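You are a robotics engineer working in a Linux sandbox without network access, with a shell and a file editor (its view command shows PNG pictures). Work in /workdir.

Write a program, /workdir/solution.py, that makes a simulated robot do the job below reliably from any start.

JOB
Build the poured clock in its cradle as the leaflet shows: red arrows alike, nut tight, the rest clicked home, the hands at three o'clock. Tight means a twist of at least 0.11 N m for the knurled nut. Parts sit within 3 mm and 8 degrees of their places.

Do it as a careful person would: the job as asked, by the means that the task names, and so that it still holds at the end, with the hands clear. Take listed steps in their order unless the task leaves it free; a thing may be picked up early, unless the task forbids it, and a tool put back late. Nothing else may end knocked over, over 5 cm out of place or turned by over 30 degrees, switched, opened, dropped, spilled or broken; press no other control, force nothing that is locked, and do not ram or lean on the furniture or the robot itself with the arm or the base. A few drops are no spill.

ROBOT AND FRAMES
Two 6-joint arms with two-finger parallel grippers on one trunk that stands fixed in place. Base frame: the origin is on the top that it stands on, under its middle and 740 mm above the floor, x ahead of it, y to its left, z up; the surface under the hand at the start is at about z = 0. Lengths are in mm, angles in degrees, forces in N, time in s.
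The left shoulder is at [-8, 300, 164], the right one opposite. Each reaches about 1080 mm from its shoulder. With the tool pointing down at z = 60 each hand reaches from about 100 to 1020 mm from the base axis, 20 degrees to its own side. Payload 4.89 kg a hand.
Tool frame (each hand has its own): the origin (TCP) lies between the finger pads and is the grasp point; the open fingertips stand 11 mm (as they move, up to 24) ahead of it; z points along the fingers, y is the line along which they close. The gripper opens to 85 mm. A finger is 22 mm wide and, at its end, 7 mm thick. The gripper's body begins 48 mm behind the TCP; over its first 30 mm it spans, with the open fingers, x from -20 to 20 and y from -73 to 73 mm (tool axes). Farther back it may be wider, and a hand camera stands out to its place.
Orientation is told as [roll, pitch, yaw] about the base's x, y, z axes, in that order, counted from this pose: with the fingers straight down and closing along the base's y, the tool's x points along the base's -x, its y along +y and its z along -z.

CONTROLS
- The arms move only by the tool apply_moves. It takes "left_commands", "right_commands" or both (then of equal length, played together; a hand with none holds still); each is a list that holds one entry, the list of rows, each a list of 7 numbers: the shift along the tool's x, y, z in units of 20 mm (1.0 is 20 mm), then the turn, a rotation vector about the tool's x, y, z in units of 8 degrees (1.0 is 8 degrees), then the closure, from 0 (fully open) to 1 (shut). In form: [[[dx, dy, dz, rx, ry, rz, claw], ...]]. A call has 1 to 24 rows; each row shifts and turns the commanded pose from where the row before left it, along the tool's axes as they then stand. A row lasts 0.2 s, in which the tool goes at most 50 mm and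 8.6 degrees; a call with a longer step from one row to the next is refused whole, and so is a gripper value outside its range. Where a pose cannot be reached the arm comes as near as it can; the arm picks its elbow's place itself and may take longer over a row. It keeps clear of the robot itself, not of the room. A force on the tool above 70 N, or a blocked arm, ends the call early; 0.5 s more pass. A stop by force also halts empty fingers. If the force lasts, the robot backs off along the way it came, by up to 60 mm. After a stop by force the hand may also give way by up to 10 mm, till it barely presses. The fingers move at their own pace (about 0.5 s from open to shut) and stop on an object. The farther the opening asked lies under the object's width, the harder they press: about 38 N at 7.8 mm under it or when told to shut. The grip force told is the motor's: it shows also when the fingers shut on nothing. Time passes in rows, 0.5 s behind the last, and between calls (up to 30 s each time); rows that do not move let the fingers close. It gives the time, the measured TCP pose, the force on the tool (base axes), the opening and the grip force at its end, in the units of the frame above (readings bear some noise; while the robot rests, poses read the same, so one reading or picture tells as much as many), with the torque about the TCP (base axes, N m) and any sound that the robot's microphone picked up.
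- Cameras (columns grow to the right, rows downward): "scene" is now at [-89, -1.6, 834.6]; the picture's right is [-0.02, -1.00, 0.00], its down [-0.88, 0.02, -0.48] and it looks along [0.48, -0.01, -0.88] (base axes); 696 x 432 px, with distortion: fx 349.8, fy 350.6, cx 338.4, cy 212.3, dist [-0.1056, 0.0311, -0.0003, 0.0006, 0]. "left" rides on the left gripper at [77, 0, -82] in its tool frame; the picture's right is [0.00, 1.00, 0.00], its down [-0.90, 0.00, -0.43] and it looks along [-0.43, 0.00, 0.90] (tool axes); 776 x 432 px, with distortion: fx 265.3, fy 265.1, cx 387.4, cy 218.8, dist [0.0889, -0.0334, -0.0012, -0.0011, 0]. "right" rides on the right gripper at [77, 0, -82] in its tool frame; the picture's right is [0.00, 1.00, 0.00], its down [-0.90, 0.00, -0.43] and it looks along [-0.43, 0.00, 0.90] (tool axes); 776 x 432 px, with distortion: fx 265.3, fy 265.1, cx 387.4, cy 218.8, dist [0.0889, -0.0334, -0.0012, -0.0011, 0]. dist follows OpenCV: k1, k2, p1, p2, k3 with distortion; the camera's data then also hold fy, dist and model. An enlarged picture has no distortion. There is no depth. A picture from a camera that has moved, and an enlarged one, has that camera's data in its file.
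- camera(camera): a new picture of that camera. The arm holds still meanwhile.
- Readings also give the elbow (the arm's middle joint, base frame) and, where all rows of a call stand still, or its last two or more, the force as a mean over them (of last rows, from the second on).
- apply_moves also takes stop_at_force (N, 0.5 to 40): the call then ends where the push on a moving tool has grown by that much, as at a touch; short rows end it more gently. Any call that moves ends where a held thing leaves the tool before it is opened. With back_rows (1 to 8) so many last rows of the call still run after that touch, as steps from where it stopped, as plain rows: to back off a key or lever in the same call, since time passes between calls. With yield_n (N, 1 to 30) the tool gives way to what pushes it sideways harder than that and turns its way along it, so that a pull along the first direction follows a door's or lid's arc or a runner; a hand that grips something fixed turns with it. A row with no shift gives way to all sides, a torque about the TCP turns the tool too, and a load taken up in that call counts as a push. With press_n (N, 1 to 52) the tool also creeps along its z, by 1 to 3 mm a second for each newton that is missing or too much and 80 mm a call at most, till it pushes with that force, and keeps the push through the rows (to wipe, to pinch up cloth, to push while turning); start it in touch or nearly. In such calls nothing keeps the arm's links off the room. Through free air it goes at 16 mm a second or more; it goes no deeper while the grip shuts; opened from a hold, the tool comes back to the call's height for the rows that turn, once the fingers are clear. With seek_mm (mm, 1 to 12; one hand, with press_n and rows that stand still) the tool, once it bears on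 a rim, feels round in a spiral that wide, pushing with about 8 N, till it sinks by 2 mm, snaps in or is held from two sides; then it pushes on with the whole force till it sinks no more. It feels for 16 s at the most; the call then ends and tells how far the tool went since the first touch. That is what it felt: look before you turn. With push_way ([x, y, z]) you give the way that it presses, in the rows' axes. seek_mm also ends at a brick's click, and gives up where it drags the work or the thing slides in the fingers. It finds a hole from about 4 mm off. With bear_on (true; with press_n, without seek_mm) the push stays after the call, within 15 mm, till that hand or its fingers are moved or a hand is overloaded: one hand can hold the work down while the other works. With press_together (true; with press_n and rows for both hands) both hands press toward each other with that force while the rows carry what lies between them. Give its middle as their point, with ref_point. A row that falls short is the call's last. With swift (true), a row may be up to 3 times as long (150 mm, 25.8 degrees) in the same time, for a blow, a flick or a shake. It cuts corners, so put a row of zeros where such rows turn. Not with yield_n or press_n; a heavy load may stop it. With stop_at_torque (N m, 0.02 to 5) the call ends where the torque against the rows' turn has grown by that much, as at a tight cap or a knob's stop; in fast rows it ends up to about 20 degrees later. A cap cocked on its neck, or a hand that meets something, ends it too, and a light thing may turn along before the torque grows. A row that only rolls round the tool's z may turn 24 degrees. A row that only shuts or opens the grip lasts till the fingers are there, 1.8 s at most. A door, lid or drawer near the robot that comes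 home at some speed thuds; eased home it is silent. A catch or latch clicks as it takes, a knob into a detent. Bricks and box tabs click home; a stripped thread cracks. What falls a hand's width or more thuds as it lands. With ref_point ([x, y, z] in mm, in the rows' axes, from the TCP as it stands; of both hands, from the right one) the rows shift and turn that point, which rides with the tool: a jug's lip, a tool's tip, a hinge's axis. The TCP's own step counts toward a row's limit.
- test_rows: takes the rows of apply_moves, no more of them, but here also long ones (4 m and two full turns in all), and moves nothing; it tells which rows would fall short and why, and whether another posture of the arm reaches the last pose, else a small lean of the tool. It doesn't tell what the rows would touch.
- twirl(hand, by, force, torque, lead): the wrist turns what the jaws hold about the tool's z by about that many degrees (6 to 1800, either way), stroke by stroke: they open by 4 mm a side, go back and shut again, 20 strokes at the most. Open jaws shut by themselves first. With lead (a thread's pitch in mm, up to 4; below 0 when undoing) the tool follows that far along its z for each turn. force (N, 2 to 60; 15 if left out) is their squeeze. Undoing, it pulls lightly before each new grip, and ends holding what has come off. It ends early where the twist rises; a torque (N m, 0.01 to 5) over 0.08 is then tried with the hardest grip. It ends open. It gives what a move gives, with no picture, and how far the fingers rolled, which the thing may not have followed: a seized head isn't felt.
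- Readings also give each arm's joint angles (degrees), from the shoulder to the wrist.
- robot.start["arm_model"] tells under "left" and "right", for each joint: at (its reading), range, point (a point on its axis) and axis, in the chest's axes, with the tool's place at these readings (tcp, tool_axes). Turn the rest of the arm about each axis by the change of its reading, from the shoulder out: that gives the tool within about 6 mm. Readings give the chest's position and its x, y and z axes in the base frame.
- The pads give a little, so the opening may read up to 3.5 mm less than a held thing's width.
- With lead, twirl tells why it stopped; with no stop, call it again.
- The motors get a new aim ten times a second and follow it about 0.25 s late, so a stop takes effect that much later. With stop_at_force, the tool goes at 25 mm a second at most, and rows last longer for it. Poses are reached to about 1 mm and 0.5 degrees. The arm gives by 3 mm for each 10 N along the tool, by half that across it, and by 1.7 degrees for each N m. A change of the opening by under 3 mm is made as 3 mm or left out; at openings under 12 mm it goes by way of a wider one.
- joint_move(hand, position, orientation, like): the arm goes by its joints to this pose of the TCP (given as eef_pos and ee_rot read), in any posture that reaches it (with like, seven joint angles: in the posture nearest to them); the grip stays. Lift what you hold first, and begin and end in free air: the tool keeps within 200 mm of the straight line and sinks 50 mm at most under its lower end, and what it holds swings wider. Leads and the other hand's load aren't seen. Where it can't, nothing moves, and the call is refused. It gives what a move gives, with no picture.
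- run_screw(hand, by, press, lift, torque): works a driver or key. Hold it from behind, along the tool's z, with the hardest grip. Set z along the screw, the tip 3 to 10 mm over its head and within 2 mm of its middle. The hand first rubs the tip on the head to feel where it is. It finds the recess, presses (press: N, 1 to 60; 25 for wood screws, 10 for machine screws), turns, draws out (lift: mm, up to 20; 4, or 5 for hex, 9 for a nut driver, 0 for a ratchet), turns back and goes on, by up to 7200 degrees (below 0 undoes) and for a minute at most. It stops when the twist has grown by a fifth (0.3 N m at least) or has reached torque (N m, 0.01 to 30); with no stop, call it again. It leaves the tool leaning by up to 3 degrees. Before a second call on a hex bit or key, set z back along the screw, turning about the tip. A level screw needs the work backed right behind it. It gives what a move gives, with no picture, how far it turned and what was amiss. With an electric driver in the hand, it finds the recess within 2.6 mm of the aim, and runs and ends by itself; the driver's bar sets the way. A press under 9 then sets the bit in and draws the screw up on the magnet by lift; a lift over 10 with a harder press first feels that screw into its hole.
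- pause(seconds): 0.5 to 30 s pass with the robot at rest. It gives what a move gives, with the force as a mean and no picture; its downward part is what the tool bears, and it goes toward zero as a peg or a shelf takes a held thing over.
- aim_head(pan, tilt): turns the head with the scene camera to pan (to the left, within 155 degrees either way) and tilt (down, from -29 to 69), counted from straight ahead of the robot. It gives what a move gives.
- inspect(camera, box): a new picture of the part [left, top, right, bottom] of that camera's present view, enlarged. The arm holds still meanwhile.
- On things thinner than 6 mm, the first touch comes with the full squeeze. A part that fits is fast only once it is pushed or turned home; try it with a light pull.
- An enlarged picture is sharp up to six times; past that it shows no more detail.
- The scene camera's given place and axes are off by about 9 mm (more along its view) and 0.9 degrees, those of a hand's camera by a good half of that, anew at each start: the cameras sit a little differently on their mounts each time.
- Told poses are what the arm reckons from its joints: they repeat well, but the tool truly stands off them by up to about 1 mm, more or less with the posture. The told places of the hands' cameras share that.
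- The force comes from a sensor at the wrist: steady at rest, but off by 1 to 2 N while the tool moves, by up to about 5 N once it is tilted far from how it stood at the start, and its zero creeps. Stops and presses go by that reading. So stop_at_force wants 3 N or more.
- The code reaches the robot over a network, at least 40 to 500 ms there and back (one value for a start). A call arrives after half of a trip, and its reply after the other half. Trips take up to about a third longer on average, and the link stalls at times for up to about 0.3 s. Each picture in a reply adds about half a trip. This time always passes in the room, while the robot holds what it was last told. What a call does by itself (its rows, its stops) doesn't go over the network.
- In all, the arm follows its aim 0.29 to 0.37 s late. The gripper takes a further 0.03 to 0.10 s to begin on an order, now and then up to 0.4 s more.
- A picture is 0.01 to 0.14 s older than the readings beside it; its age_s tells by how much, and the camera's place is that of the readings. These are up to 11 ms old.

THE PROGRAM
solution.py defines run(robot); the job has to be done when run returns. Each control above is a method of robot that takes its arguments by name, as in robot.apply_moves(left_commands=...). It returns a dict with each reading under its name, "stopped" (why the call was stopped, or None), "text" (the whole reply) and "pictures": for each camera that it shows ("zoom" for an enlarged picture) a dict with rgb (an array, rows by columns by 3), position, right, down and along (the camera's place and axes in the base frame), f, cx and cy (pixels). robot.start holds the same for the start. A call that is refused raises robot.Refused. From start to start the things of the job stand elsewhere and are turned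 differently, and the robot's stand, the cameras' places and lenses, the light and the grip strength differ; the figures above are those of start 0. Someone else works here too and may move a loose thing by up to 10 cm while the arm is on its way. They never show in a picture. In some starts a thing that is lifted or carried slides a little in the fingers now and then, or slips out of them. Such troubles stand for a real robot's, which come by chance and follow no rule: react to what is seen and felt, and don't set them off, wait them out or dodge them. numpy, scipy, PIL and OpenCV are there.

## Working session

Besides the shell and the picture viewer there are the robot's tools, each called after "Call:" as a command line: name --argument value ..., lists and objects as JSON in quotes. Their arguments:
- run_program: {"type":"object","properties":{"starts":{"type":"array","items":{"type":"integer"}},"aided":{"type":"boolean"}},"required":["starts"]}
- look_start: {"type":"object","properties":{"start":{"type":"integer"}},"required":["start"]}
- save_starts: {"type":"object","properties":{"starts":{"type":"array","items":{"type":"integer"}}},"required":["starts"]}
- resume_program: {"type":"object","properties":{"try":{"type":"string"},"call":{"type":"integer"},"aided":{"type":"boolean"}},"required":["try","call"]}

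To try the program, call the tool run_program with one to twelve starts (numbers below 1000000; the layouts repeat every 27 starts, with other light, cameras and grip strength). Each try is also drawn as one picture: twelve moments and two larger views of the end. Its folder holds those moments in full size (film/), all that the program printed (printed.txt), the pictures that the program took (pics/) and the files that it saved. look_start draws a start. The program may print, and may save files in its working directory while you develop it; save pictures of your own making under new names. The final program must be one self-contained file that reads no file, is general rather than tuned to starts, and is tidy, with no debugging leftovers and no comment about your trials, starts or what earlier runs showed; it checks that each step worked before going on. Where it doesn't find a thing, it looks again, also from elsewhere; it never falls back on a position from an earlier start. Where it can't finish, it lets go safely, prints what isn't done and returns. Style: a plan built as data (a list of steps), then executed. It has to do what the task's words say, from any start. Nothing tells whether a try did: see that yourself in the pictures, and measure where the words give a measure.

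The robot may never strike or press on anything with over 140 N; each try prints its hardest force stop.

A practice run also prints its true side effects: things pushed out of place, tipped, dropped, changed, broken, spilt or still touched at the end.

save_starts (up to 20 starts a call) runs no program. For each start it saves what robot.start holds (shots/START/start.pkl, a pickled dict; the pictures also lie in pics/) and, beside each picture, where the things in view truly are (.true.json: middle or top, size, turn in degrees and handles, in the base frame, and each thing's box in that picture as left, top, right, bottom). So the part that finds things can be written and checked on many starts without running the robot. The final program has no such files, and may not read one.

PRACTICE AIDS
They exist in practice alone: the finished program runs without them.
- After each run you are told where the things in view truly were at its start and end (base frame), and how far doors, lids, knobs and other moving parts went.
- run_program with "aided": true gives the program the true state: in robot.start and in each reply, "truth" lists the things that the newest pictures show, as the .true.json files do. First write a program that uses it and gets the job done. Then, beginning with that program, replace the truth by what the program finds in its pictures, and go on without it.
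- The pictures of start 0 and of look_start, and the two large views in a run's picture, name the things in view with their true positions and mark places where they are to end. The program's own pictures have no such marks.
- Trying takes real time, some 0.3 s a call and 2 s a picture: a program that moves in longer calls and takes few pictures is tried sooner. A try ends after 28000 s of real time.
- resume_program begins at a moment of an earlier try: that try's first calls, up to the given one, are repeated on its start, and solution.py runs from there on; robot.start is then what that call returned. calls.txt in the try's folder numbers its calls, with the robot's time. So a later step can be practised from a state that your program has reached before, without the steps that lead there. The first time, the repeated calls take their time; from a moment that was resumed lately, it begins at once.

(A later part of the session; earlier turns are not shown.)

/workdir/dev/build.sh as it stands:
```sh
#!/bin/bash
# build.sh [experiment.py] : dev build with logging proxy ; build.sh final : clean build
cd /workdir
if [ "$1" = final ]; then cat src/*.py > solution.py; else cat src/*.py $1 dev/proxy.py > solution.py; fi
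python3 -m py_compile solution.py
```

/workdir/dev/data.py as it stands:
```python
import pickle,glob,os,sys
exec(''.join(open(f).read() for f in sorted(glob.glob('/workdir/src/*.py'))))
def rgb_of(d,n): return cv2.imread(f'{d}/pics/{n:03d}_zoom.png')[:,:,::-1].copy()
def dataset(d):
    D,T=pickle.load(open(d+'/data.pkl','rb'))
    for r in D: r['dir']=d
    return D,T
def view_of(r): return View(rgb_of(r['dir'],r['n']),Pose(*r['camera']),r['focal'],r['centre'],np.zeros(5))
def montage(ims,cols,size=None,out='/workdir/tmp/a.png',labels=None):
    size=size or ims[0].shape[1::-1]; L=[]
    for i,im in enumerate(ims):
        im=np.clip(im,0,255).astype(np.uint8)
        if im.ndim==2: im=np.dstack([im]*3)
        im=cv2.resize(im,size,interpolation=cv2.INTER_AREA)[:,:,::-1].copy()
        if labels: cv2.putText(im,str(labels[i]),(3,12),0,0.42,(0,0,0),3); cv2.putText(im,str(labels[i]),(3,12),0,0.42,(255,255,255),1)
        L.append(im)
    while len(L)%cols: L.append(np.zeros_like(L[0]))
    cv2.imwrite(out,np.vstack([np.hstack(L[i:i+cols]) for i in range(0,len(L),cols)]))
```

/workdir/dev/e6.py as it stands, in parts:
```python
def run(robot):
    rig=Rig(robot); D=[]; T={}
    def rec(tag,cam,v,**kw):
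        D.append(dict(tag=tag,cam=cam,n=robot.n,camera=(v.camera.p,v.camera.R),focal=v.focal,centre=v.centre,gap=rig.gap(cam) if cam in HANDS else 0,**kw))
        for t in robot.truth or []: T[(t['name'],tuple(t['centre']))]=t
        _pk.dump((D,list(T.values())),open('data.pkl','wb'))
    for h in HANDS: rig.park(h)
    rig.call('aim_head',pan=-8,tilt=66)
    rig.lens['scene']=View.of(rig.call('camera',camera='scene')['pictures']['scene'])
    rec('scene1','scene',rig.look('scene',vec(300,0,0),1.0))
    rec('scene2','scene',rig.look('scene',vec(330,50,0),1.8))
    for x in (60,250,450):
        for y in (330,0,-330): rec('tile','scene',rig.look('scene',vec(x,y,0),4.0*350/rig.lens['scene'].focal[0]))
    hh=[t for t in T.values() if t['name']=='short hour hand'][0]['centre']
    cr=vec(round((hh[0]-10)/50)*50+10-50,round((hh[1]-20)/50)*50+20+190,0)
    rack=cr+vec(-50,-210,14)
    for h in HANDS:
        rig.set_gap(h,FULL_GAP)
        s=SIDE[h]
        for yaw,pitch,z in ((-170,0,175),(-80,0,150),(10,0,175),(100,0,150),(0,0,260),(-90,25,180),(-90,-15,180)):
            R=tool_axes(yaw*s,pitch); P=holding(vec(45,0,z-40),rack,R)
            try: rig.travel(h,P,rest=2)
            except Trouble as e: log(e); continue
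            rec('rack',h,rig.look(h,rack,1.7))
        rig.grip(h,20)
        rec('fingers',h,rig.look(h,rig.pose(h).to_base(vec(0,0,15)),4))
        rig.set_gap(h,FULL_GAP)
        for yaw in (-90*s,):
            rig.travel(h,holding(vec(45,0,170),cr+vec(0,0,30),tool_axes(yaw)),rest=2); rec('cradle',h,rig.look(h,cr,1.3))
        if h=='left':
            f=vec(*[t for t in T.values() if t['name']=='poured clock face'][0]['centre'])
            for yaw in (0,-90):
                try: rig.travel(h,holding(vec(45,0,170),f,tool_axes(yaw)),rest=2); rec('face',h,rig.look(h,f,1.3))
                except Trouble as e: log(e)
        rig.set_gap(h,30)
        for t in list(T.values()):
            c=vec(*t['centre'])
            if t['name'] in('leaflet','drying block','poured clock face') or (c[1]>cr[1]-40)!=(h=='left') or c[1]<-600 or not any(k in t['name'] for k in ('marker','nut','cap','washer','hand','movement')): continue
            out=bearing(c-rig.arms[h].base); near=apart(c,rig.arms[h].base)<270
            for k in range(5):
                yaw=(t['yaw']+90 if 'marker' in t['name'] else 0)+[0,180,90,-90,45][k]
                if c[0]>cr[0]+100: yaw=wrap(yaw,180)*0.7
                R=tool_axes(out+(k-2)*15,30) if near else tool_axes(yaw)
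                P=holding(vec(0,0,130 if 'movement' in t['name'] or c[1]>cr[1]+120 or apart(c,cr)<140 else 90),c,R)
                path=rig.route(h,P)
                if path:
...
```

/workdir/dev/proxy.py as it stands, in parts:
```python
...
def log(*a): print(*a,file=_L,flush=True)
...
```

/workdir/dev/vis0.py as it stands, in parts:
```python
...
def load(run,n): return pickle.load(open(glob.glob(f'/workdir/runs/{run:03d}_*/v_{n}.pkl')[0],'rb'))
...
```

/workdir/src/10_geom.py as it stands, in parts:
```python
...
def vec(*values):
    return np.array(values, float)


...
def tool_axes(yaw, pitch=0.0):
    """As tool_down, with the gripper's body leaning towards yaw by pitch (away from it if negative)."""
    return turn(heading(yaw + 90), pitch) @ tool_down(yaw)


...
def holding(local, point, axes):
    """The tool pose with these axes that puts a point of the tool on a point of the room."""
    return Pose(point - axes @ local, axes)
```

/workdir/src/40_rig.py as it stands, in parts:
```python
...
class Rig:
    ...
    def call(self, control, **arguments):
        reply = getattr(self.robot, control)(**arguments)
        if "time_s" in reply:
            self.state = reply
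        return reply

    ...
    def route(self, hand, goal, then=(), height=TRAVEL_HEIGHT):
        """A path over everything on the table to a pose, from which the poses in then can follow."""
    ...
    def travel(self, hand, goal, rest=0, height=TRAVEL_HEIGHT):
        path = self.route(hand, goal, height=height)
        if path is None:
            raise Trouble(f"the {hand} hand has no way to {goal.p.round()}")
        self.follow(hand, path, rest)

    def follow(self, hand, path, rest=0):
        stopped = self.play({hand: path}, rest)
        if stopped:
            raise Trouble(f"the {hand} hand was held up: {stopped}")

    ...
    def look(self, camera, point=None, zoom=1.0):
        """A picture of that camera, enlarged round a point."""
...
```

View /workdir/tmp/a.png

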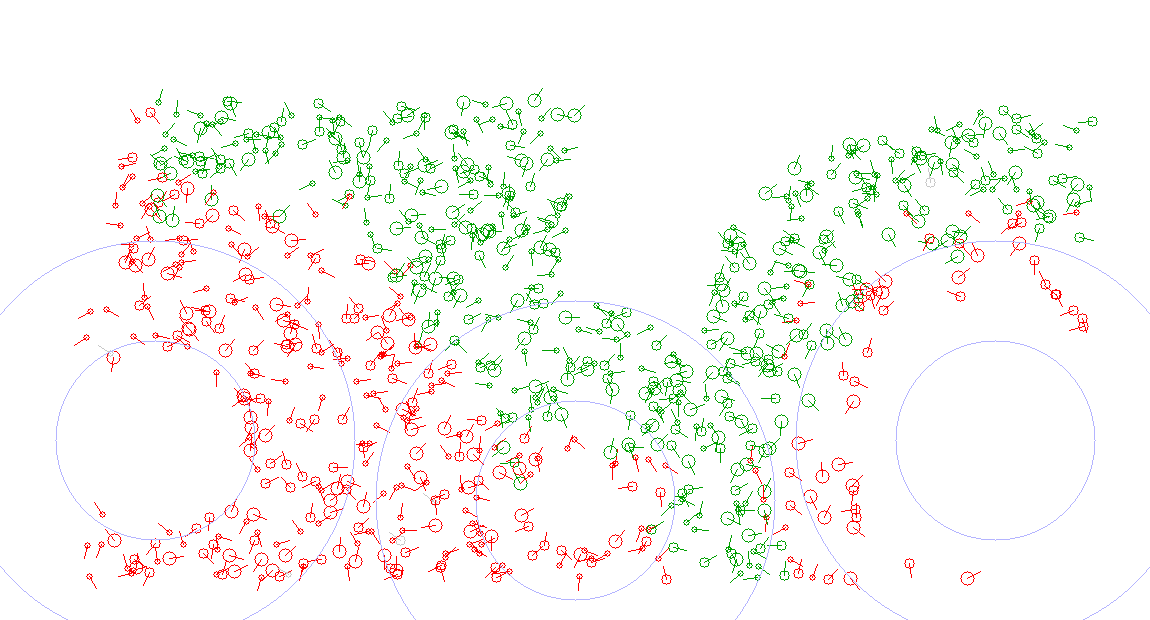

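```bash
cd /workdir; d=runs/009_start2; ls $d/pics | grep png | tr '\n' ' ' | cut -c1-700; echo; grep -E "^[0-9]+ (insp|cam)" $d/log.txt | cut -d' ' -f1 | tr '\n' ' '; head -9 $d/calls.txt
python3 - <<'EOF'
s=open('/workdir/dev/data.py').read()
s=s.replace("def rgb_of(d,n): return cv2.imread(f'{d}/pics/{n:03d}_zoom.png')[:,:,::-1].copy()","""@lru_cache(None)
def calls(d):
    f=open(d+'/calls.pkl','rb'); start=pickle.load(f); C=[]
    while True:
        try: C.append(pickle.load(f))
        except Exception: return start,C
@lru_cache(None)
def picmap(d):
    ns=[c[0] for c in calls(d)[1] if isinstance(c[3],dict) and c[3]['pictures']]
    fs=sorted([f for f in glob.glob(d+'/pics/*.png') if '/000_' not in f],key=lambda f:int(os.path.basename(f).split('_')[0]))
    return dict(zip(ns,fs[-len(ns):] if len(fs)>len(ns) else fs))
def rgb_of(d,n): return cv2.imread(picmap(d)[n])[:,:,::-1].copy()""")
open('/workdir/dev/data.py','w').write(s)
EOF
cd dev; python3 -c "
from data import *
D,T=dataset(sorted(glob.glob('../runs/*'))[-1])
montage([view_of(r).rgb for r in D],6,(258,145),labels=[r['tag'] for r in D])
"
```

```text
000_left.png 000_right.png 000_scene.png 007_scene.png 008_zoom.png 009_zoom.png 010_zoom.png 011_zoom.png 012_zoom.png 013_zoom.png 014_zoom.png 015_zoom.png 016_zoom.png 017_zoom.png 018_zoom.png 022_zoom.png 025_zoom.png 029_zoom.png 032_zoom.png 036_zoom.png 044_zoom.png 046_zoom.png 049_zoom.png 053_zoom.png 056_zoom.png 060_zoom.png 063_zoom.png 068_zoom.png 072_zoom.png 075_zoom.png 082_zoom.png 085_zoom.png 089_zoom.png 092_zoom.png 096_zoom.png 099_zoom.png 103_zoom.png 105_zoom.png 108_zoom.png 112_zoom.png 115_zoom.png 119_zoom.png 122_zoom.png 127_zoom.png 132_zoom.png 135_zoom.png 138_zoom.png 142_zoom.png 145_zoom.png 148_zoom.png 153_zoom.png 158_zoom.png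 161_zoom.png 165_zoom

6 7 8 9 10 11 12 13 14 15 16 17 20 23 26 29 32 39 41 44 47 50 53 56 60 63 66 71 74 77 80 83 86 89 91 94 97 100 103 106 110 114 117 120 123 126 129 133 137 140 143 1 0.1 s test_rows
2 2.5 s apply_moves
3 2.7 s test_rows
4 5.8 s apply_moves
5 7.2 s aim_head
6 7.3 s camera
7 7.5 s inspect
8 8.0 s inspect
9 8.2 s inspect
```

View /workdir/tmp/a.png

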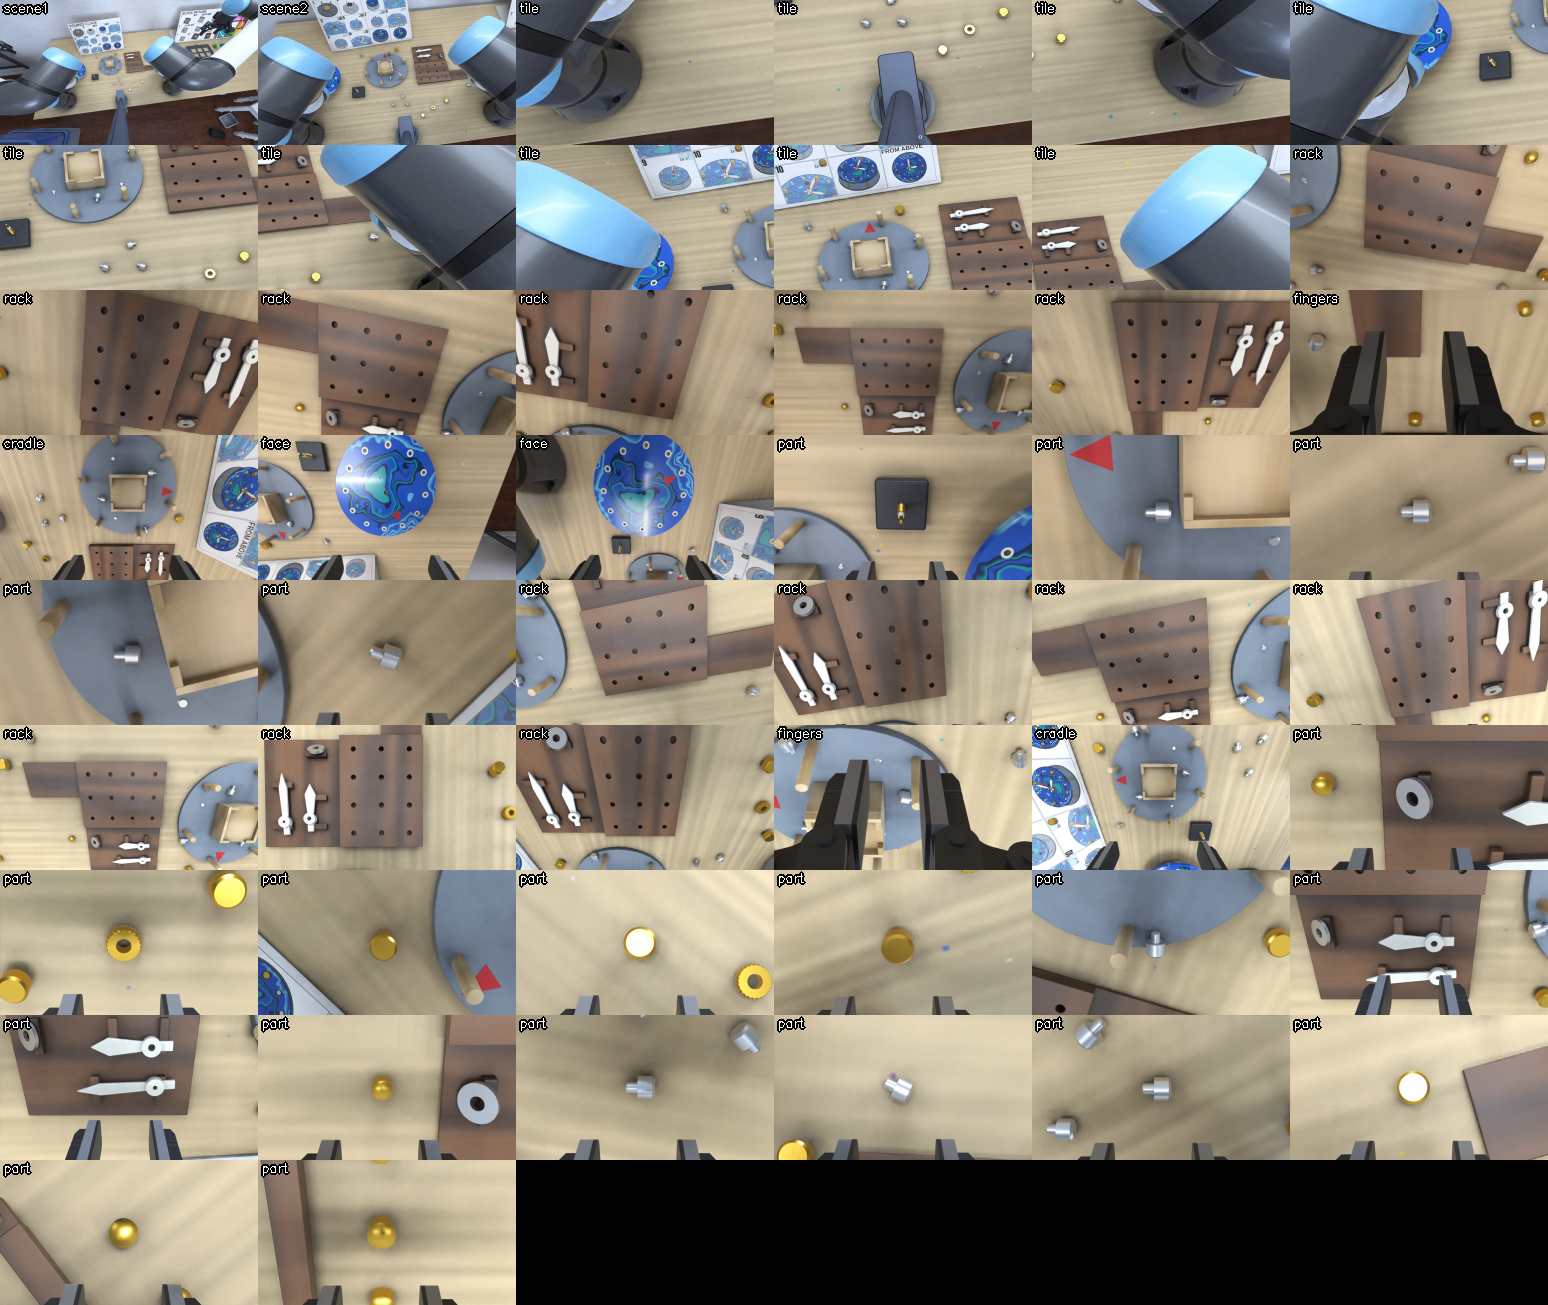

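```bash
cd /workdir
python3 - <<'EOF'
s=open('/workdir/dev/e6.py').read()
a=s.index("    for x in (60,250,450):"); b=s.index("    hh=[")
s=s[:a]+"    rec('scene3','scene',rig.look('scene',vec(380,-120,0),4))\n"+s[b:]
s=s.replace("rig.call('aim_head',pan=-8,tilt=66)","rig.call('aim_head',pan=0,tilt=64)")
s=s.replace("((-170,0,175),(-80,0,150),(10,0,175),(100,0,150),(0,0,260),(-90,25,180),(-90,-15,180))","((90,0,175),(0,0,150),(0,20,180),(-90,0,175),(-180,0,150))")
s=s.replace("""        for yaw in (-90*s,):
            rig.travel(h,holding(vec(45,0,170),cr+vec(0,0,30),tool_axes(yaw)),rest=2); rec('cradle',h,rig.look(h,cr,1.3))
""","""        for yaw in (-90*s,):
            rig.travel(h,holding(vec(45,0,170),cr+vec(0,0,30),tool_axes(yaw)),rest=2); rec('cradle',h,rig.look(h,cr,1.3))
        ys=(330,110) if h=='left' else (-130,-370)
        for x,y,pitch in [(cr[0]+80,cr[1]+ys[0],0),(cr[0]+80,cr[1]+ys[1],0),(cr[0]-130,cr[1]+ys[1],25),(cr[0]-130,cr[1]+ys[0],25),(50,170*s,30)]:
            for yaw in (0,-30*s,-60*s,30*s):
                P=holding(vec(10,0,245),vec(x,y,0),tool_axes(yaw,pitch))
                path=rig.route(h,P)
                if path:
                    rig.follow(h,path,1); rec('survey',h,rig.look(h,vec(x,y,0),1.6),target=(x,y)); break
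            else: log('no survey view',x,y)
""")
s=s.replace("for yaw in (0,-90):","for yaw in (0,):")
s=s.replace("or c[1]<-600 or","or c[1]<-600 or (t['name']=='corner cap' and c[0]<cr[0]+100) or")
s=s.replace("    rack=cr+","    log('CRADLE',cr); rack=cr+")
open('/workdir/dev/e6.py','w').write(s)
EOF
dev/build.sh dev/e6.py
```

```text
(no output)
```

Call:
run_program --starts '[0,1,3,5,6,9,11,12,16,17,20,22]' --aided true

```text
start 0: the program ran to its end; ended at 8 s after 9 calls; force stops 0; side effects: none; picture: runs/010_start0/film.png
truly, at the start (base frame, mm): clock movement middle [157.0, 144.0, 28.0], turned -74.0 degrees; poured clock face middle [344.0, 283.0, 65.0], turned -11.0 degrees; dial washer middle [360.0, -265.0, 14.0], turned -90.0 degrees; knurled nut middle [352.0, -312.0, 4.0], turned -61.0 degrees; large hour marker middle [408.0, -332.0, 8.0], turned -133.0 degrees; large hour marker middle [106.0, 6.0, 8.0], turned 92.0 degrees; large hour marker middle [109.0, -186.0, 8.0], turned -10.0 degrees; large hour marker middle [306.0, -119.0, 8.0], turned 106.0 degrees; small hour marker middle [52.0, -119.0, 7.0], turned -35.0 degrees; small hour marker middle [297.0, -48.0, 16.0], turned -110.0 degrees; small hour marker middle [158.0, -154.0, 7.0], turned -91.0 degrees; small hour marker middle [191.0, -95.0, 7.0], turned 126.0 degrees; small hour marker middle [362.0, -397.0, 7.0], turned 146.0 degrees; small hour marker middle [461.0, -187.0, 7.0], turned -142.0 degrees; small hour marker middle [457.0, -31.0, 7.0], turned 172.0 degrees; small hour marker middle [306.0, -367.0, 7.0], turned 0.0 degrees
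truly, at the end (base frame, mm): clock movement middle [157.0, 144.0, 28.0], turned -74.0 degrees; poured clock face middle [344.0, 283.0, 65.0], turned -11.0 degrees; dial washer middle [360.0, -265.0, 14.0], turned -90.0 degrees; knurled nut middle [352.0, -312.0, 4.0], turned -61.0 degrees; large hour marker middle [408.0, -332.0, 8.0], turned -133.0 degrees; large hour marker middle [106.0, 6.0, 8.0], turned 92.0 degrees; large hour marker middle [109.0, -186.0, 8.0], turned -10.0 degrees; large hour marker middle [306.0, -119.0, 8.0], turned 106.0 degrees; small hour marker middle [52.0, -119.0, 7.0], turned -35.0 degrees; small hour marker middle [297.0, -48.0, 16.0], turned -110.0 degrees; small hour marker middle [158.0, -154.0, 7.0], turned -91.0 degrees; small hour marker middle [191.0, -95.0, 7.0], turned 126.0 degrees; small hour marker middle [362.0, -397.0, 7.0], turned 146.0 degrees; small hour marker middle [461.0, -187.0, 7.0], turned -142.0 degrees; small hour marker middle [457.0, -31.0, 7.0], turned 172.0 degrees; small hour marker middle [306.0, -367.0, 7.0], turned 0.0 degrees
Traceback (most recent call last):
  File "solution.py", line 489, in run
    try: _run(p)
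         ~~~~^^^
  File "solution.py", line 414, in run
    hh=[t for t in T.values() if t['name']=='short hour hand'][0]['centre']
       ~~~~~~~~~~~~~~~~~~~~~~~~~~~~~~~~~~~~~~~~~~~~~~~~~~~~~~~^^^
IndexError: list index out of range

real 6 s

start 1: the program ran to its end; ended at 9 s after 9 calls; force stops 0; side effects: none; picture: runs/010_start1/film.png
truly, at the start (base frame, mm): clock movement middle [214.0, 264.0, 28.0], turned 114.0 degrees; poured clock face middle [425.0, 372.0, 65.0], turned -40.0 degrees; dial washer middle [410.0, -165.0, 14.0], turned -90.0 degrees; knurled nut middle [188.0, -199.0, 4.0], turned 172.0 degrees; large hour marker middle [168.0, 73.0, 8.0], turned 171.0 degrees; large hour marker middle [513.0, -130.0, 8.0], turned 60.0 degrees; large hour marker middle [429.0, -342.0, 8.0], turned 143.0 degrees; large hour marker middle [241.0, -161.0, 9.0], turned -90.0 degrees; small hour marker middle [501.0, 22.0, 7.0], turned -179.0 degrees; small hour marker middle [139.0, -191.0, 7.0], turned -60.0 degrees; small hour marker middle [330.0, 3.0, 7.0], turned 150.0 degrees; small hour marker middle [438.0, -230.0, 7.0], turned 38.0 degrees; small hour marker middle [327.0, -199.0, 6.0], turned 47.0 degrees; small hour marker middle [409.0, 127.0, 16.0], turned 93.0 degrees; small hour marker middle [362.0, 168.0, 16.0], turned -138.0 degrees; short hour hand middle [410.0, -80.0, 15.0], turned -90.0 degrees
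truly, at the end (base frame, mm): clock movement middle [214.0, 264.0, 28.0], turned 114.0 degrees; poured clock face middle [425.0, 372.0, 65.0], turned -40.0 degrees; dial washer middle [410.0, -165.0, 14.0], turned -90.0 degrees; knurled nut middle [188.0, -199.0, 4.0], turned 172.0 degrees; large hour marker middle [168.0, 73.0, 8.0], turned 171.0 degrees; large hour marker middle [513.0, -130.0, 8.0], turned 60.0 degrees; large hour marker middle [429.0, -342.0, 8.0], turned 143.0 degrees; large hour marker middle [241.0, -161.0, 9.0], turned -90.0 degrees; small hour marker middle [218.0, 137.0, 7.0], turned 2.0 degrees; small hour marker middle [501.0, 22.0, 7.0], turned -179.0 degrees; small hour marker middle [139.0, -191.0, 7.0], turned -60.0 degrees; small hour marker middle [330.0, 3.0, 7.0], turned 150.0 degrees; small hour marker middle [438.0, -230.0, 7.0], turned 38.0 degrees; small hour marker middle [327.0, -199.0, 6.0], turned 47.0 degrees; small hour marker middle [409.0, 127.0, 16.0], turned 93.0 degrees; small hour marker middle [362.0, 168.0, 16.0], turned -138.0 degrees
Traceback (most recent call last):
  File "solution.py", line 489, in run
    try: _run(p)
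         ~~~~^^^
  File "solution.py", line 414, in run
    hh=[t for t in T.values() if t['name']=='short hour hand'][0]['centre']
       ~~~~~~~~~~~~~~~~~~~~~~~~~~~~~~~~~~~~~~~~~~~~~~~~~~~~~~~^^^
IndexError: list index out of range

real 7 s

start 3: the program ran to its end; ended at 10 s after 9 calls; force stops 0; side effects: none; picture: runs/010_start3/film.png
truly, at the start (base frame, mm): clock movement middle [129.0, -44.0, 28.0], turned 164.0 degrees; poured clock face middle [384.0, 320.0, 65.0], turned -68.0 degrees; dial washer middle [360.0, -212.0, 14.0], turned -86.0 degrees; knurled nut middle [316.0, -298.0, 4.0], turned 13.0 degrees; large hour marker middle [391.0, 174.0, 8.0], turned -101.0 degrees; large hour marker middle [447.0, 9.0, 8.0], turned 122.0 degrees; large hour marker middle [248.0, 226.0, 8.0], turned 138.0 degrees; large hour marker middle [173.0, 159.0, 8.0], turned 120.0 degrees; small hour marker middle [10.0, -208.0, 7.0], turned -20.0 degrees; small hour marker middle [12.0, -84.0, 7.0], turned 148.0 degrees; small hour marker middle [232.0, 59.0, 16.0], turned 64.0 degrees; small hour marker middle [418.0, -340.0, 7.0], turned 82.0 degrees; small hour marker middle [525.0, -203.0, 7.0], turned -87.0 degrees; small hour marker middle [390.0, 211.0, 7.0], turned 40.0 degrees; short hour hand middle [365.0, -134.0, 15.0], turned -86.0 degrees; long minute hand middle [402.0, -163.0, 15.0], turned 178.0 degrees
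truly, at the end (base frame, mm): clock movement middle [129.0, -44.0, 28.0], turned 164.0 degrees; poured clock face middle [384.0, 320.0, 65.0], turned -68.0 degrees; dial washer middle [360.0, -212.0, 14.0], turned -86.0 degrees; knurled nut middle [316.0, -298.0, 4.0], turned 13.0 degrees; large hour marker middle [391.0, 174.0, 8.0], turned -101.0 degrees; large hour marker middle [447.0, 9.0, 8.0], turned 122.0 degrees; large hour marker middle [248.0, 226.0, 8.0], turned 138.0 degrees; large hour marker middle [173.0, 159.0, 8.0], turned 120.0 degrees; small hour marker middle [93.0, -270.0, 7.0], turned -96.0 degrees; small hour marker middle [10.0, -208.0, 7.0], turned -20.0 degrees; small hour marker middle [12.0, -84.0, 7.0], turned 148.0 degrees; small hour marker middle [214.0, -52.0, 7.0], turned 155.0 degrees; small hour marker middle [232.0, 59.0, 16.0], turned 64.0 degrees; small hour marker middle [418.0, -340.0, 7.0], turned 82.0 degrees; small hour marker middle [525.0, -203.0, 7.0], turned -87.0 degrees; small hour marker middle [390.0, 211.0, 7.0], turned 40.0 degrees
Traceback (most recent call last):
  File "solution.py", line 489, in run
    try: _run(p)
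         ~~~~^^^
  File "solution.py", line 414, in run
    hh=[t for t in T.values() if t['name']=='short hour hand'][0]['centre']
       ~~~~~~~~~~~~~~~~~~~~~~~~~~~~~~~~~~~~~~~~~~~~~~~~~~~~~~~^^^
IndexError: list index out of range

real 8 s

start 5: the program ran to its end; ended at 9 s after 9 calls; force stops 0; side effects: none; picture: runs/010_start5/film.png
truly, at the start (base frame, mm): clock movement middle [208.0, 44.0, 28.0], turned -91.0 degrees; poured clock face middle [321.0, 261.0, 65.0], turned -60.0 degrees; dial washer middle [422.0, -320.0, 12.0], turned -102.0 degrees; knurled nut middle [365.0, -475.0, 4.0], turned 54.0 degrees; large hour marker middle [142.0, 37.0, 8.0], turned -27.0 degrees; large hour marker middle [475.0, -121.0, 8.0], turned 6.0 degrees; large hour marker middle [369.0, 7.0, 17.0], turned 139.0 degrees; large hour marker middle [368.0, -96.0, 17.0], turned 159.0 degrees; small hour marker middle [420.0, 121.0, 7.0], turned -114.0 degrees; small hour marker middle [360.0, -169.0, 7.0], turned -168.0 degrees; small hour marker middle [180.0, -157.0, 7.0], turned -164.0 degrees; small hour marker middle [504.0, -41.0, 7.0], turned 162.0 degrees; small hour marker middle [509.0, -162.0, 7.0], turned 116.0 degrees; small hour marker middle [126.0, -198.0, 7.0], turned 30.0 degrees; small hour marker middle [143.0, -244.0, 7.0], turned 77.0 degrees; small hour marker middle [276.0, 139.0, 7.0], turned -60.0 degrees
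truly, at the end (base frame, mm): clock movement middle [208.0, 44.0, 28.0], turned -91.0 degrees; poured clock face middle [321.0, 261.0, 65.0], turned -60.0 degrees; dial washer middle [422.0, -320.0, 12.0], turned -102.0 degrees; knurled nut middle [365.0, -475.0, 4.0], turned 54.0 degrees; large hour marker middle [142.0, 37.0, 8.0], turned -27.0 degrees; large hour marker middle [475.0, -121.0, 8.0], turned 6.0 degrees; large hour marker middle [369.0, 7.0, 17.0], turned 139.0 degrees; large hour marker middle [368.0, -96.0, 17.0], turned 159.0 degrees; small hour marker middle [420.0, 121.0, 7.0], turned -114.0 degrees; small hour marker middle [360.0, -169.0, 7.0], turned -168.0 degrees; small hour marker middle [180.0, -157.0, 7.0], turned -164.0 degrees; small hour marker middle [504.0, -41.0, 7.0], turned 162.0 degrees; small hour marker middle [509.0, -162.0, 7.0], turned 116.0 degrees; small hour marker middle [126.0, -198.0, 7.0], turned 30.0 degrees; small hour marker middle [143.0, -244.0, 7.0], turned 77.0 degrees; small hour marker middle [276.0, 139.0, 7.0], turned -60.0 degrees
Traceback (most recent call last):
  File "solution.py", line 489, in run
    try: _run(p)
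         ~~~~^^^
  File "solution.py", line 414, in run
    hh=[t for t in T.values() if t['name']=='short hour hand'][0]['centre']
       ~~~~~~~~~~~~~~~~~~~~~~~~~~~~~~~~~~~~~~~~~~~~~~~~~~~~~~~^^^
IndexError: list index out of range

real 7 s

start 6: the program ran to its end; ended at 177 s after 143 calls; force stops 0; side effects: none; picture: runs/010_start6/film.png
truly, at the start (base frame, mm): clock movement middle [150.0, 291.0, 28.0], turned 39.0 degrees; poured clock face middle [360.0, 304.0, 65.0], turned -34.0 degrees; dial washer middle [359.0, -201.0, 10.0], turned -90.0 degrees; knurled nut middle [410.0, -312.0, 4.0], turned 135.0 degrees; large hour marker middle [30.0, -118.0, 8.0], turned -92.0 degrees; large hour marker middle [168.0, 108.0, 8.0], turned 70.0 degrees; large hour marker middle [240.0, -56.0, 8.0], turned 145.0 degrees; small hour marker middle [400.0, -43.0, 7.0], turned 134.0 degrees; small hour marker middle [-3.0, -191.0, 7.0], turned -79.0 degrees; small hour marker middle [440.0, -53.0, 7.0], turned 11.0 degrees; small hour marker middle [530.0, -171.0, 7.0], turned 48.0 degrees; short hour hand middle [360.0, -130.0, 15.0], turned -90.0 degrees; long minute hand middle [410.0, -140.0, 15.0], turned 180.0 degrees; centre cap middle [448.0, 11.0, 5.0], turned 172.0 degrees; leaflet middle [597.0, 84.0, 133.0], turned -89.0 degrees; corner cap middle [404.0, -455.0, 6.0], turned -90.0 degrees
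truly, at the end (base frame, mm): clock movement middle [150.0, 291.0, 28.0], turned 39.0 degrees; poured clock face middle [360.0, 304.0, 65.0], turned -34.0 degrees; dial washer middle [359.0, -201.0, 10.0], turned -90.0 degrees; knurled nut middle [410.0, -312.0, 4.0], turned 135.0 degrees; large hour marker middle [30.0, -118.0, 8.0], turned -92.0 degrees; large hour marker middle [168.0, 108.0, 8.0], turned 70.0 degrees; large hour marker middle [208.0, -373.0, 8.0], turned -108.0 degrees; large hour marker middle [240.0, -56.0, 8.0], turned 145.0 degrees; small hour marker middle [400.0, -43.0, 7.0], turned 134.0 degrees; small hour marker middle [-3.0, -191.0, 7.0], turned -79.0 degrees; small hour marker middle [275.0, -329.0, 6.0], turned 79.0 degrees; small hour marker middle [440.0, -53.0, 7.0], turned 11.0 degrees; small hour marker middle [216.0, -30.0, 7.0], turned 16.0 degrees; small hour marker middle [530.0, -171.0, 7.0], turned 48.0 degrees; short hour hand middle [360.0, -130.0, 15.0], turned -90.0 degrees; long minute hand middle [410.0, -140.0, 15.0], turned 180.0 degrees
real 120 s

start 9: the program ran to its end; ended at 7 s after 9 calls; force stops 0; side effects: none; picture: runs/010_start9/film.png
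truly, at the start (base frame, mm): clock movement middle [136.0, 210.0, 28.0], turned -15.0 degrees; poured clock face middle [395.0, 228.0, 65.0], turned -13.0 degrees; dial washer middle [431.0, -272.0, 10.0], turned -107.0 degrees; knurled nut middle [334.0, -448.0, 4.0], turned -160.0 degrees; large hour marker middle [340.0, -298.0, 7.0], turned -176.0 degrees; large hour marker middle [383.0, -360.0, 8.0], turned 44.0 degrees; large hour marker middle [252.0, 82.0, 8.0], turned -73.0 degrees; large hour marker middle [392.0, 70.0, 17.0], turned -117.0 degrees; small hour marker middle [540.0, -199.0, 7.0], turned -91.0 degrees; small hour marker middle [243.0, -70.0, 7.0], turned 68.0 degrees; small hour marker middle [487.0, -47.0, 7.0], turned -134.0 degrees; small hour marker middle [496.0, 129.0, 7.0], turned -3.0 degrees; small hour marker middle [502.0, 91.0, 7.0], turned 36.0 degrees; small hour marker middle [200.0, -90.0, 7.0], turned 98.0 degrees; small hour marker middle [482.0, -102.0, 7.0], turned -108.0 degrees; small hour marker middle [233.0, 141.0, 7.0], turned -96.0 degrees
truly, at the end (base frame, mm): clock movement middle [136.0, 210.0, 28.0], turned -15.0 degrees; poured clock face middle [395.0, 228.0, 65.0], turned -13.0 degrees; dial washer middle [431.0, -272.0, 10.0], turned -107.0 degrees; knurled nut middle [334.0, -448.0, 4.0], turned -160.0 degrees; large hour marker middle [340.0, -298.0, 7.0], turned -176.0 degrees; large hour marker middle [383.0, -360.0, 8.0], turned 44.0 degrees; large hour marker middle [252.0, 82.0, 8.0], turned -73.0 degrees; large hour marker middle [392.0, 70.0, 17.0], turned -117.0 degrees; small hour marker middle [540.0, -199.0, 7.0], turned -91.0 degrees; small hour marker middle [243.0, -70.0,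 7.0], turned 68.0 degrees; small hour marker middle [487.0, -47.0, 7.0], turned -134.0 degrees; small hour marker middle [496.0, 129.0, 7.0], turned -3.0 degrees; small hour marker middle [502.0, 91.0, 7.0], turned 36.0 degrees; small hour marker middle [200.0, -90.0, 7.0], turned 98.0 degrees; small hour marker middle [482.0, -102.0, 7.0], turned -108.0 degrees; small hour marker middle [233.0, 141.0, 7.0], turned -96.0 degrees
Traceback (most recent call last):
  File "solution.py", line 489, in run
    try: _run(p)
         ~~~~^^^
  File "solution.py", line 414, in run
    hh=[t for t in T.values() if t['name']=='short hour hand'][0]['centre']
       ~~~~~~~~~~~~~~~~~~~~~~~~~~~~~~~~~~~~~~~~~~~~~~~~~~~~~~~^^^
IndexError: list index out of range

real 5 s

start 11: the program ran to its end; ended at 9 s after 9 calls; force stops 0; side effects: none; picture: runs/010_start11/film.png
truly, at the start (base frame, mm): clock movement middle [180.0, 348.0, 28.0], turned 155.0 degrees; poured clock face middle [381.0, 339.0, 65.0], turned -38.0 degrees; dial washer middle [433.0, -164.0, 10.0], turned -99.0 degrees; knurled nut middle [244.0, -126.0, 4.0], turned 18.0 degrees; large hour marker middle [387.0, -351.0, 8.0], turned -6.0 degrees; large hour marker middle [100.0, 122.0, 8.0], turned -71.0 degrees; large hour marker middle [253.0, 8.0, 8.0], turned -18.0 degrees; large hour marker middle [398.0, -237.0, 8.0], turned 51.0 degrees; small hour marker middle [190.0, 89.0, 7.0], turned 142.0 degrees; small hour marker middle [498.0, -85.0, 6.0], turned -24.0 degrees; small hour marker middle [361.0, 153.0, 16.0], turned -81.0 degrees; small hour marker middle [464.0, 196.0, 7.0], turned 177.0 degrees; small hour marker middle [92.0, -132.0, 7.0], turned -76.0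 degrees; small hour marker middle [181.0, -43.0, 7.0], turned -158.0 degrees; small hour marker middle [402.0, -278.0, 7.0], turned 75.0 degrees; short hour hand middle [410.0, -80.0, 15.0], turned -90.0 degrees
truly, at the end (base frame, mm): clock movement middle [180.0, 348.0, 28.0], turned 155.0 degrees; poured clock face middle [381.0, 339.0, 65.0], turned -38.0 degrees; dial washer middle [433.0, -164.0, 10.0], turned -99.0 degrees; knurled nut middle [244.0, -126.0, 4.0], turned 18.0 degrees; large hour marker middle [387.0, -351.0, 8.0], turned -6.0 degrees; large hour marker middle [100.0, 122.0, 8.0], turned -71.0 degrees; large hour marker middle [253.0, 8.0, 8.0], turned -18.0 degrees; large hour marker middle [398.0, -237.0, 8.0], turned 51.0 degrees; small hour marker middle [190.0, 89.0, 7.0], turned 142.0 degrees; small hour marker middle [498.0, -85.0, 6.0], turned -24.0 degrees; small hour marker middle [361.0, 153.0, 16.0], turned -81.0 degrees; small hour marker middle [464.0, 196.0, 7.0], turned 177.0 degrees; small hour marker middle [92.0, -132.0, 7.0], turned -76.0 degrees; small hour marker middle [181.0, -43.0, 7.0], turned -158.0 degrees; small hour marker middle [402.0, -278.0, 7.0], turned 75.0 degrees; small hour marker middle [224.0, 75.0, 7.0], turned 83.0 degrees
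Traceback (most recent call last):
  File "solution.py", line 489, in run
    try: _run(p)
         ~~~~^^^
  File "solution.py", line 414, in run
    hh=[t for t in T.values() if t['name']=='short hour hand'][0]['centre']
       ~~~~~~~~~~~~~~~~~~~~~~~~~~~~~~~~~~~~~~~~~~~~~~~~~~~~~~~^^^
IndexError: list index out of range

real 6 s

start 12: the program ran to its end; ended at 153 s after 136 calls; force stops 0; side effects: none; picture: runs/010_start12/film.png
truly, at the start (base frame, mm): clock movement middle [166.0, 155.0, 28.0], turned 100.0 degrees; poured clock face middle [358.0, 343.0, 65.0], turned -13.0 degrees; dial washer middle [354.0, -213.0, 14.0], turned -97.0 degrees; knurled nut middle [48.0, -185.0, 4.0], turned -168.0 degrees; large hour marker middle [303.0, 114.0, 17.0], turned 155.0 degrees; large hour marker middle [353.0, 104.0, 17.0], turned 135.0 degrees; large hour marker middle [378.0, 7.0, 17.0], turned -158.0 degrees; large hour marker middle [252.0, 94.0, 17.0], turned 43.0 degrees; small hour marker middle [413.0, -227.0, 11.0], turned -86.0 degrees; small hour marker middle [85.0, -69.0, 7.0], turned 0.0 degrees; small hour marker middle [328.0, -373.0, 7.0], turned -152.0 degrees; small hour marker middle [116.0, -244.0, 7.0], turned 167.0 degrees; small hour marker middle [475.0, -260.0, 7.0], turned -84.0 degrees; small hour marker middle [413.0, 148.0, 7.0], turned 131.0 degrees; small hour marker middle [130.0, 21.0, 7.0], turned 4.0 degrees; small hour marker middle [461.0, 24.0, 7.0], turned 161.0 degrees
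truly, at the end (base frame, mm): clock movement middle [166.0, 155.0, 28.0], turned 100.0 degrees; poured clock face middle [358.0, 343.0, 65.0], turned -13.0 degrees; dial washer middle [354.0, -213.0, 14.0], turned -97.0 degrees; knurled nut middle [48.0, -185.0, 4.0], turned -168.0 degrees; large hour marker middle [303.0, 114.0, 17.0], turned 155.0 degrees; large hour marker middle [353.0, 104.0, 17.0], turned 135.0 degrees; large hour marker middle [378.0, 7.0, 17.0], turned -158.0 degrees; large hour marker middle [252.0, 94.0, 17.0], turned 43.0 degrees; small hour marker middle [413.0, -227.0, 11.0], turned -86.0 degrees; small hour marker middle [85.0, -69.0, 7.0], turned 0.0 degrees; small hour marker middle [328.0, -373.0, 7.0], turned -152.0 degrees; small hour marker middle [116.0, -244.0, 7.0], turned 167.0 degrees; small hour marker middle [475.0, -260.0, 7.0], turned -84.0 degrees; small hour marker middle [413.0, 148.0, 7.0], turned 131.0 degrees; small hour marker middle [130.0, 21.0, 7.0], turned 4.0 degrees; small hour marker middle [461.0, 24.0, 7.0], turned 161.0 degrees
real 108 s

start 16: the program ran to its end; ended at 10 s after 9 calls; force stops 0; side effects: none; picture: runs/010_start16/film.png
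truly, at the start (base frame, mm): poured clock face middle [416.0, 399.0, 65.0], turned -34.0 degrees; dial washer middle [430.0, -69.0, 11.0], turned -100.0 degrees; knurled nut middle [466.0, -124.0, 4.0], turned -41.0 degrees; large hour marker middle [214.0, 137.0, 8.0], turned -161.0 degrees; large hour marker middle [105.0, -27.0, 8.0], turned -28.0 degrees; large hour marker middle [403.0, 88.0, 8.0], turned 99.0 degrees; large hour marker middle [434.0, 222.0, 17.0], turned -121.0 degrees; small hour marker middle [459.0, -272.0, 7.0], turned 24.0 degrees; small hour marker middle [381.0, 142.0, 16.0], turned 19.0 degrees; small hour marker middle [244.0, -155.0, 8.0], turned -158.0 degrees; small hour marker middle [162.0, -15.0, 7.0], turned 173.0 degrees; small hour marker middle [301.0, 77.0, 6.0], turned -95.0 degrees; small hour marker middle [254.0, -250.0, 7.0], turned 164.0 degrees; small hour marker middle [120.0, 98.0, 7.0], turned -57.0 degrees; small hour marker middle [226.0, -43.0, 7.0], turned 61.0 degrees; short hour hand middle [410.0, 20.0, 15.0], turned -90.0 degrees
truly, at the end (base frame, mm): clock movement middle [199.0, 365.0, 28.0], turned -168.0 degrees; poured clock face middle [416.0, 399.0, 65.0], turned -34.0 degrees; dial washer middle [430.0, -69.0, 11.0], turned -100.0 degrees; knurled nut middle [466.0, -124.0, 4.0], turned -41.0 degrees; large hour marker middle [214.0, 137.0, 8.0], turned -161.0 degrees; large hour marker middle [105.0, -27.0, 8.0], turned -28.0 degrees; large hour marker middle [403.0, 88.0, 8.0], turned 99.0 degrees; large hour marker middle [434.0, 222.0, 17.0], turned -121.0 degrees; small hour marker middle [459.0, -272.0, 7.0], turned 24.0 degrees; small hour marker middle [381.0, 142.0, 16.0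], turned 19.0 degrees; small hour marker middle [244.0, -155.0, 8.0], turned -158.0 degrees; small hour marker middle [162.0, -15.0, 7.0], turned 173.0 degrees; small hour marker middle [301.0, 77.0, 6.0], turned -95.0 degrees; small hour marker middle [254.0, -250.0, 7.0], turned 164.0 degrees; small hour marker middle [120.0, 98.0, 7.0], turned -57.0 degrees; small hour marker middle [226.0, -43.0, 7.0], turned 61.0 degrees
Traceback (most recent call last):
  File "solution.py", line 489, in run
    try: _run(p)
         ~~~~^^^
  File "solution.py", line 414, in run
    hh=[t for t in T.values() if t['name']=='short hour hand'][0]['centre']
       ~~~~~~~~~~~~~~~~~~~~~~~~~~~~~~~~~~~~~~~~~~~~~~~~~~~~~~~^^^
IndexError: list index out of range

real 7 s

start 17: the program ran to its end; ended at 187 s after 145 calls; force stops 0; side effects: none; picture: runs/010_start17/film.png
truly, at the start (base frame, mm): clock movement middle [152.0, -57.0, 28.0], turned 26.0 degrees; poured clock face middle [306.0, 172.0, 65.0], turned -52.0 degrees; dial washer middle [433.0, -316.0, 10.0], turned -102.0 degrees; large hour marker middle [484.0, -162.0, 8.0], turned -29.0 degrees; large hour marker middle [489.0, -81.0, 8.0], turned -166.0 degrees; large hour marker middle [374.0, -402.0, 8.0], turned 94.0 degrees; small hour marker middle [391.0, -490.0, 7.0], turned -47.0 degrees; small hour marker middle [302.0, -30.0, 16.0], turned -6.0 degrees; small hour marker middle [422.0, -61.0, 16.0], turned 26.0 degrees; small hour marker middle [308.0, -375.0, 11.0], turned 141.0 degrees; small hour marker middle [313.0, -89.0, 16.0], turned -107.0 degrees; short hour hand middle [399.0, -237.0, 15.0], turned -91.0 degrees; long minute hand middle [460.0, -240.0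, 15.0], turned 180.0 degrees; centre cap middle [457.0, -393.0, 5.0], turned -78.0 degrees; leaflet middle [648.0, -27.0, 133.0], turned -92.0 degrees; corner cap middle [454.0, -555.0, 6.0], turned -90.0 degrees
truly, at the end (base frame, mm): clock movement middle [152.0, -57.0, 28.0], turned 26.0 degrees; poured clock face middle [306.0, 172.0, 65.0], turned -52.0 degrees; dial washer middle [433.0, -316.0, 10.0], turned -102.0 degrees; knurled nut middle [210.0, -300.0, 4.0], turned 112.0 degrees; large hour marker middle [168.0, -325.0, 8.0], turned -71.0 degrees; large hour marker middle [484.0, -162.0, 8.0], turned -29.0 degrees; large hour marker middle [489.0, -81.0, 8.0], turned -166.0 degrees; large hour marker middle [374.0, -402.0, 8.0], turned 94.0 degrees; small hour marker middle [171.0, -130.0, 7.0], turned -39.0 degrees; small hour marker middle [214.0, -118.0, 7.0], turned 173.0 degrees; small hour marker middle [391.0, -490.0, 7.0], turned -47.0 degrees; small hour marker middle [302.0, -30.0, 16.0], turned -6.0 degrees; small hour marker middle [196.0, 117.0, 7.0], turned 107.0 degrees; small hour marker middle [422.0, -61.0, 16.0], turned 26.0 degrees; small hour marker middle [308.0, -375.0, 11.0], turned 141.0 degrees; small hour marker middle [313.0, -89.0, 16.0], turned -107.0 degrees
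real 128 s

start 20: the program ran to its end; ended at 8 s after 9 calls; force stops 0; side effects: none; picture: runs/010_start20/film.png
truly, at the start (base frame, mm): clock movement middle [67.0, 160.0, 28.0], turned 7.0 degrees; poured clock face middle [321.0, 253.0, 65.0], turned -18.0 degrees; dial washer middle [310.0, -265.0, 14.0], turned -90.0 degrees; knurled nut middle [367.0, -373.0, 4.0], turned 158.0 degrees; large hour marker middle [244.0, -36.0, 17.0], turned 92.0 degrees; large hour marker middle [70.0, -79.0, 8.0], turned 153.0 degrees; large hour marker middle [95.0, -215.0, 8.0], turned 48.0 degrees; large hour marker middle [396.0, 132.0, 8.0], turned -122.0 degrees; small hour marker middle [112.0, -57.0, 7.0], turned -172.0 degrees; small hour marker middle [397.0, 45.0, 7.0], turned -114.0 degrees; small hour marker middle [389.0, -9.0, 7.0], turned -56.0 degrees; small hour marker middle [297.0, 121.0, 8.0], turned 91.0 degrees; small hour marker middle [268.0, 67.0, 16.0], turned -45.0 degrees; small hour marker middle [371.0, -81.0, 7.0], turned -164.0 degrees; small hour marker middle [182.0, 1.0, 16.0], turned 40.0 degrees; small hour marker middle [218.0, 176.0, 7.0], turned 58.0 degrees
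truly, at the end (base frame, mm): clock movement middle [67.0, 160.0, 28.0], turned 7.0 degrees; poured clock face middle [321.0, 253.0, 65.0], turned -18.0 degrees; dial washer middle [310.0, -265.0, 14.0], turned -90.0 degrees; knurled nut middle [367.0, -373.0, 4.0], turned 158.0 degrees; large hour marker middle [244.0, -36.0, 17.0], turned 92.0 degrees; large hour marker middle [70.0, -79.0, 8.0], turned 153.0 degrees; large hour marker middle [95.0, -215.0, 8.0], turned 48.0 degrees; large hour marker middle [396.0, 132.0, 8.0], turned -122.0 degrees; small hour marker middle [112.0, -57.0, 7.0], turned -172.0 degrees; small hour marker middle [397.0, 45.0, 7.0], turned -114.0 degrees; small hour marker middle [389.0, -9.0, 7.0], turned -56.0 degrees; small hour marker middle [297.0, 121.0, 8.0], turned 91.0 degrees; small hour marker middle [268.0, 67.0, 16.0], turned -45.0 degrees; small hour marker middle [371.0, -81.0, 7.0], turned -164.0 degrees; small hour marker middle [182.0, 1.0, 16.0], turned 40.0 degrees; small hour marker middle [218.0, 176.0, 7.0], turned 58.0 degrees
Traceback (most recent call last):
  File "solution.py", line 489, in run
    try: _run(p)
         ~~~~^^^
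  File "solution.py", line 414, in run
    hh=[t for t in T.values() if t['name']=='short hour hand'][0]['centre']
       ~~~~~~~~~~~~~~~~~~~~~~~~~~~~~~~~~~~~~~~~~~~~~~~~~~~~~~~^^^
IndexError: list index out of range

real 7 s

start 22: the program ran to its end; ended at 8 s after 9 calls; force stops 0; side effects: none; picture: runs/010_start22/film.png
truly, at the start (base frame, mm): clock movement middle [187.0, 288.0, 28.0], turned 135.0 degrees; poured clock face middle [396.0, 519.0, 65.0], turned -41.0 degrees; dial washer middle [410.0, -65.0, 14.0], turned -90.0 degrees; knurled nut middle [55.0, 84.0, 4.0], turned 112.0 degrees; large hour marker middle [200.0, 190.0, 8.0], turned 48.0 degrees; large hour marker middle [107.0, 109.0, 8.0], turned -86.0 degrees; large hour marker middle [437.0, -134.0, 8.0], turned 103.0 degrees; large hour marker middle [404.0, 98.0, 8.0], turned -142.0 degrees; small hour marker middle [267.0, -163.0, 11.0], turned -22.0 degrees; small hour marker middle [207.0, 94.0, 7.0], turned 21.0 degrees; small hour marker middle [250.0, 177.0, 7.0], turned 19.0 degrees; small hour marker middle [495.0, 260.0, 7.0], turned 107.0 degrees; small hour marker middle [366.0, -145.0, 7.0], turned -41.0 degrees; small hour marker middle [303.0, 185.0, 16.0], turned 119.0 degrees; small hour marker middle [286.0, 115.0, 7.0], turned 165.0 degrees; small hour marker middle [239.0, 128.0, 7.0], turned -157.0 degrees
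truly, at the end (base frame, mm): clock movement middle [187.0, 288.0, 28.0], turned 135.0 degrees; poured clock face middle [396.0, 519.0, 65.0], turned -41.0 degrees; dial washer middle [410.0, -65.0, 14.0], turned -90.0 degrees; knurled nut middle [55.0, 84.0, 4.0], turned 112.0 degrees; large hour marker middle [200.0, 190.0, 8.0], turned 48.0 degrees; large hour marker middle [107.0, 109.0, 8.0], turned -86.0 degrees; large hour marker middle [437.0, -134.0, 8.0], turned 103.0 degrees; large hour marker middle [404.0, 98.0, 8.0], turned -142.0 degrees; small hour marker middle [267.0, -163.0, 11.0], turned -22.0 degrees; small hour marker middle [207.0, 94.0, 7.0], turned 21.0 degrees; small hour marker middle [250.0, 177.0, 7.0], turned 19.0 degrees; small hour marker middle [495.0, 260.0, 7.0], turned 107.0 degrees; small hour marker middle [366.0, -145.0, 7.0], turned -41.0 degrees; small hour marker middle [303.0, 185.0, 16.0], turned 119.0 degrees; small hour marker middle [286.0, 115.0, 7.0], turned 165.0 degrees; small hour marker middle [239.0, 128.0, 7.0], turned -157.0 degrees
Traceback (most recent call last):
  File "solution.py", line 489, in run
    try: _run(p)
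         ~~~~^^^
  File "solution.py", line 414, in run
    hh=[t for t in T.values() if t['name']=='short hour hand'][0]['centre']
       ~~~~~~~~~~~~~~~~~~~~~~~~~~~~~~~~~~~~~~~~~~~~~~~~~~~~~~~^^^
IndexError: list index out of range

real 6 s
```

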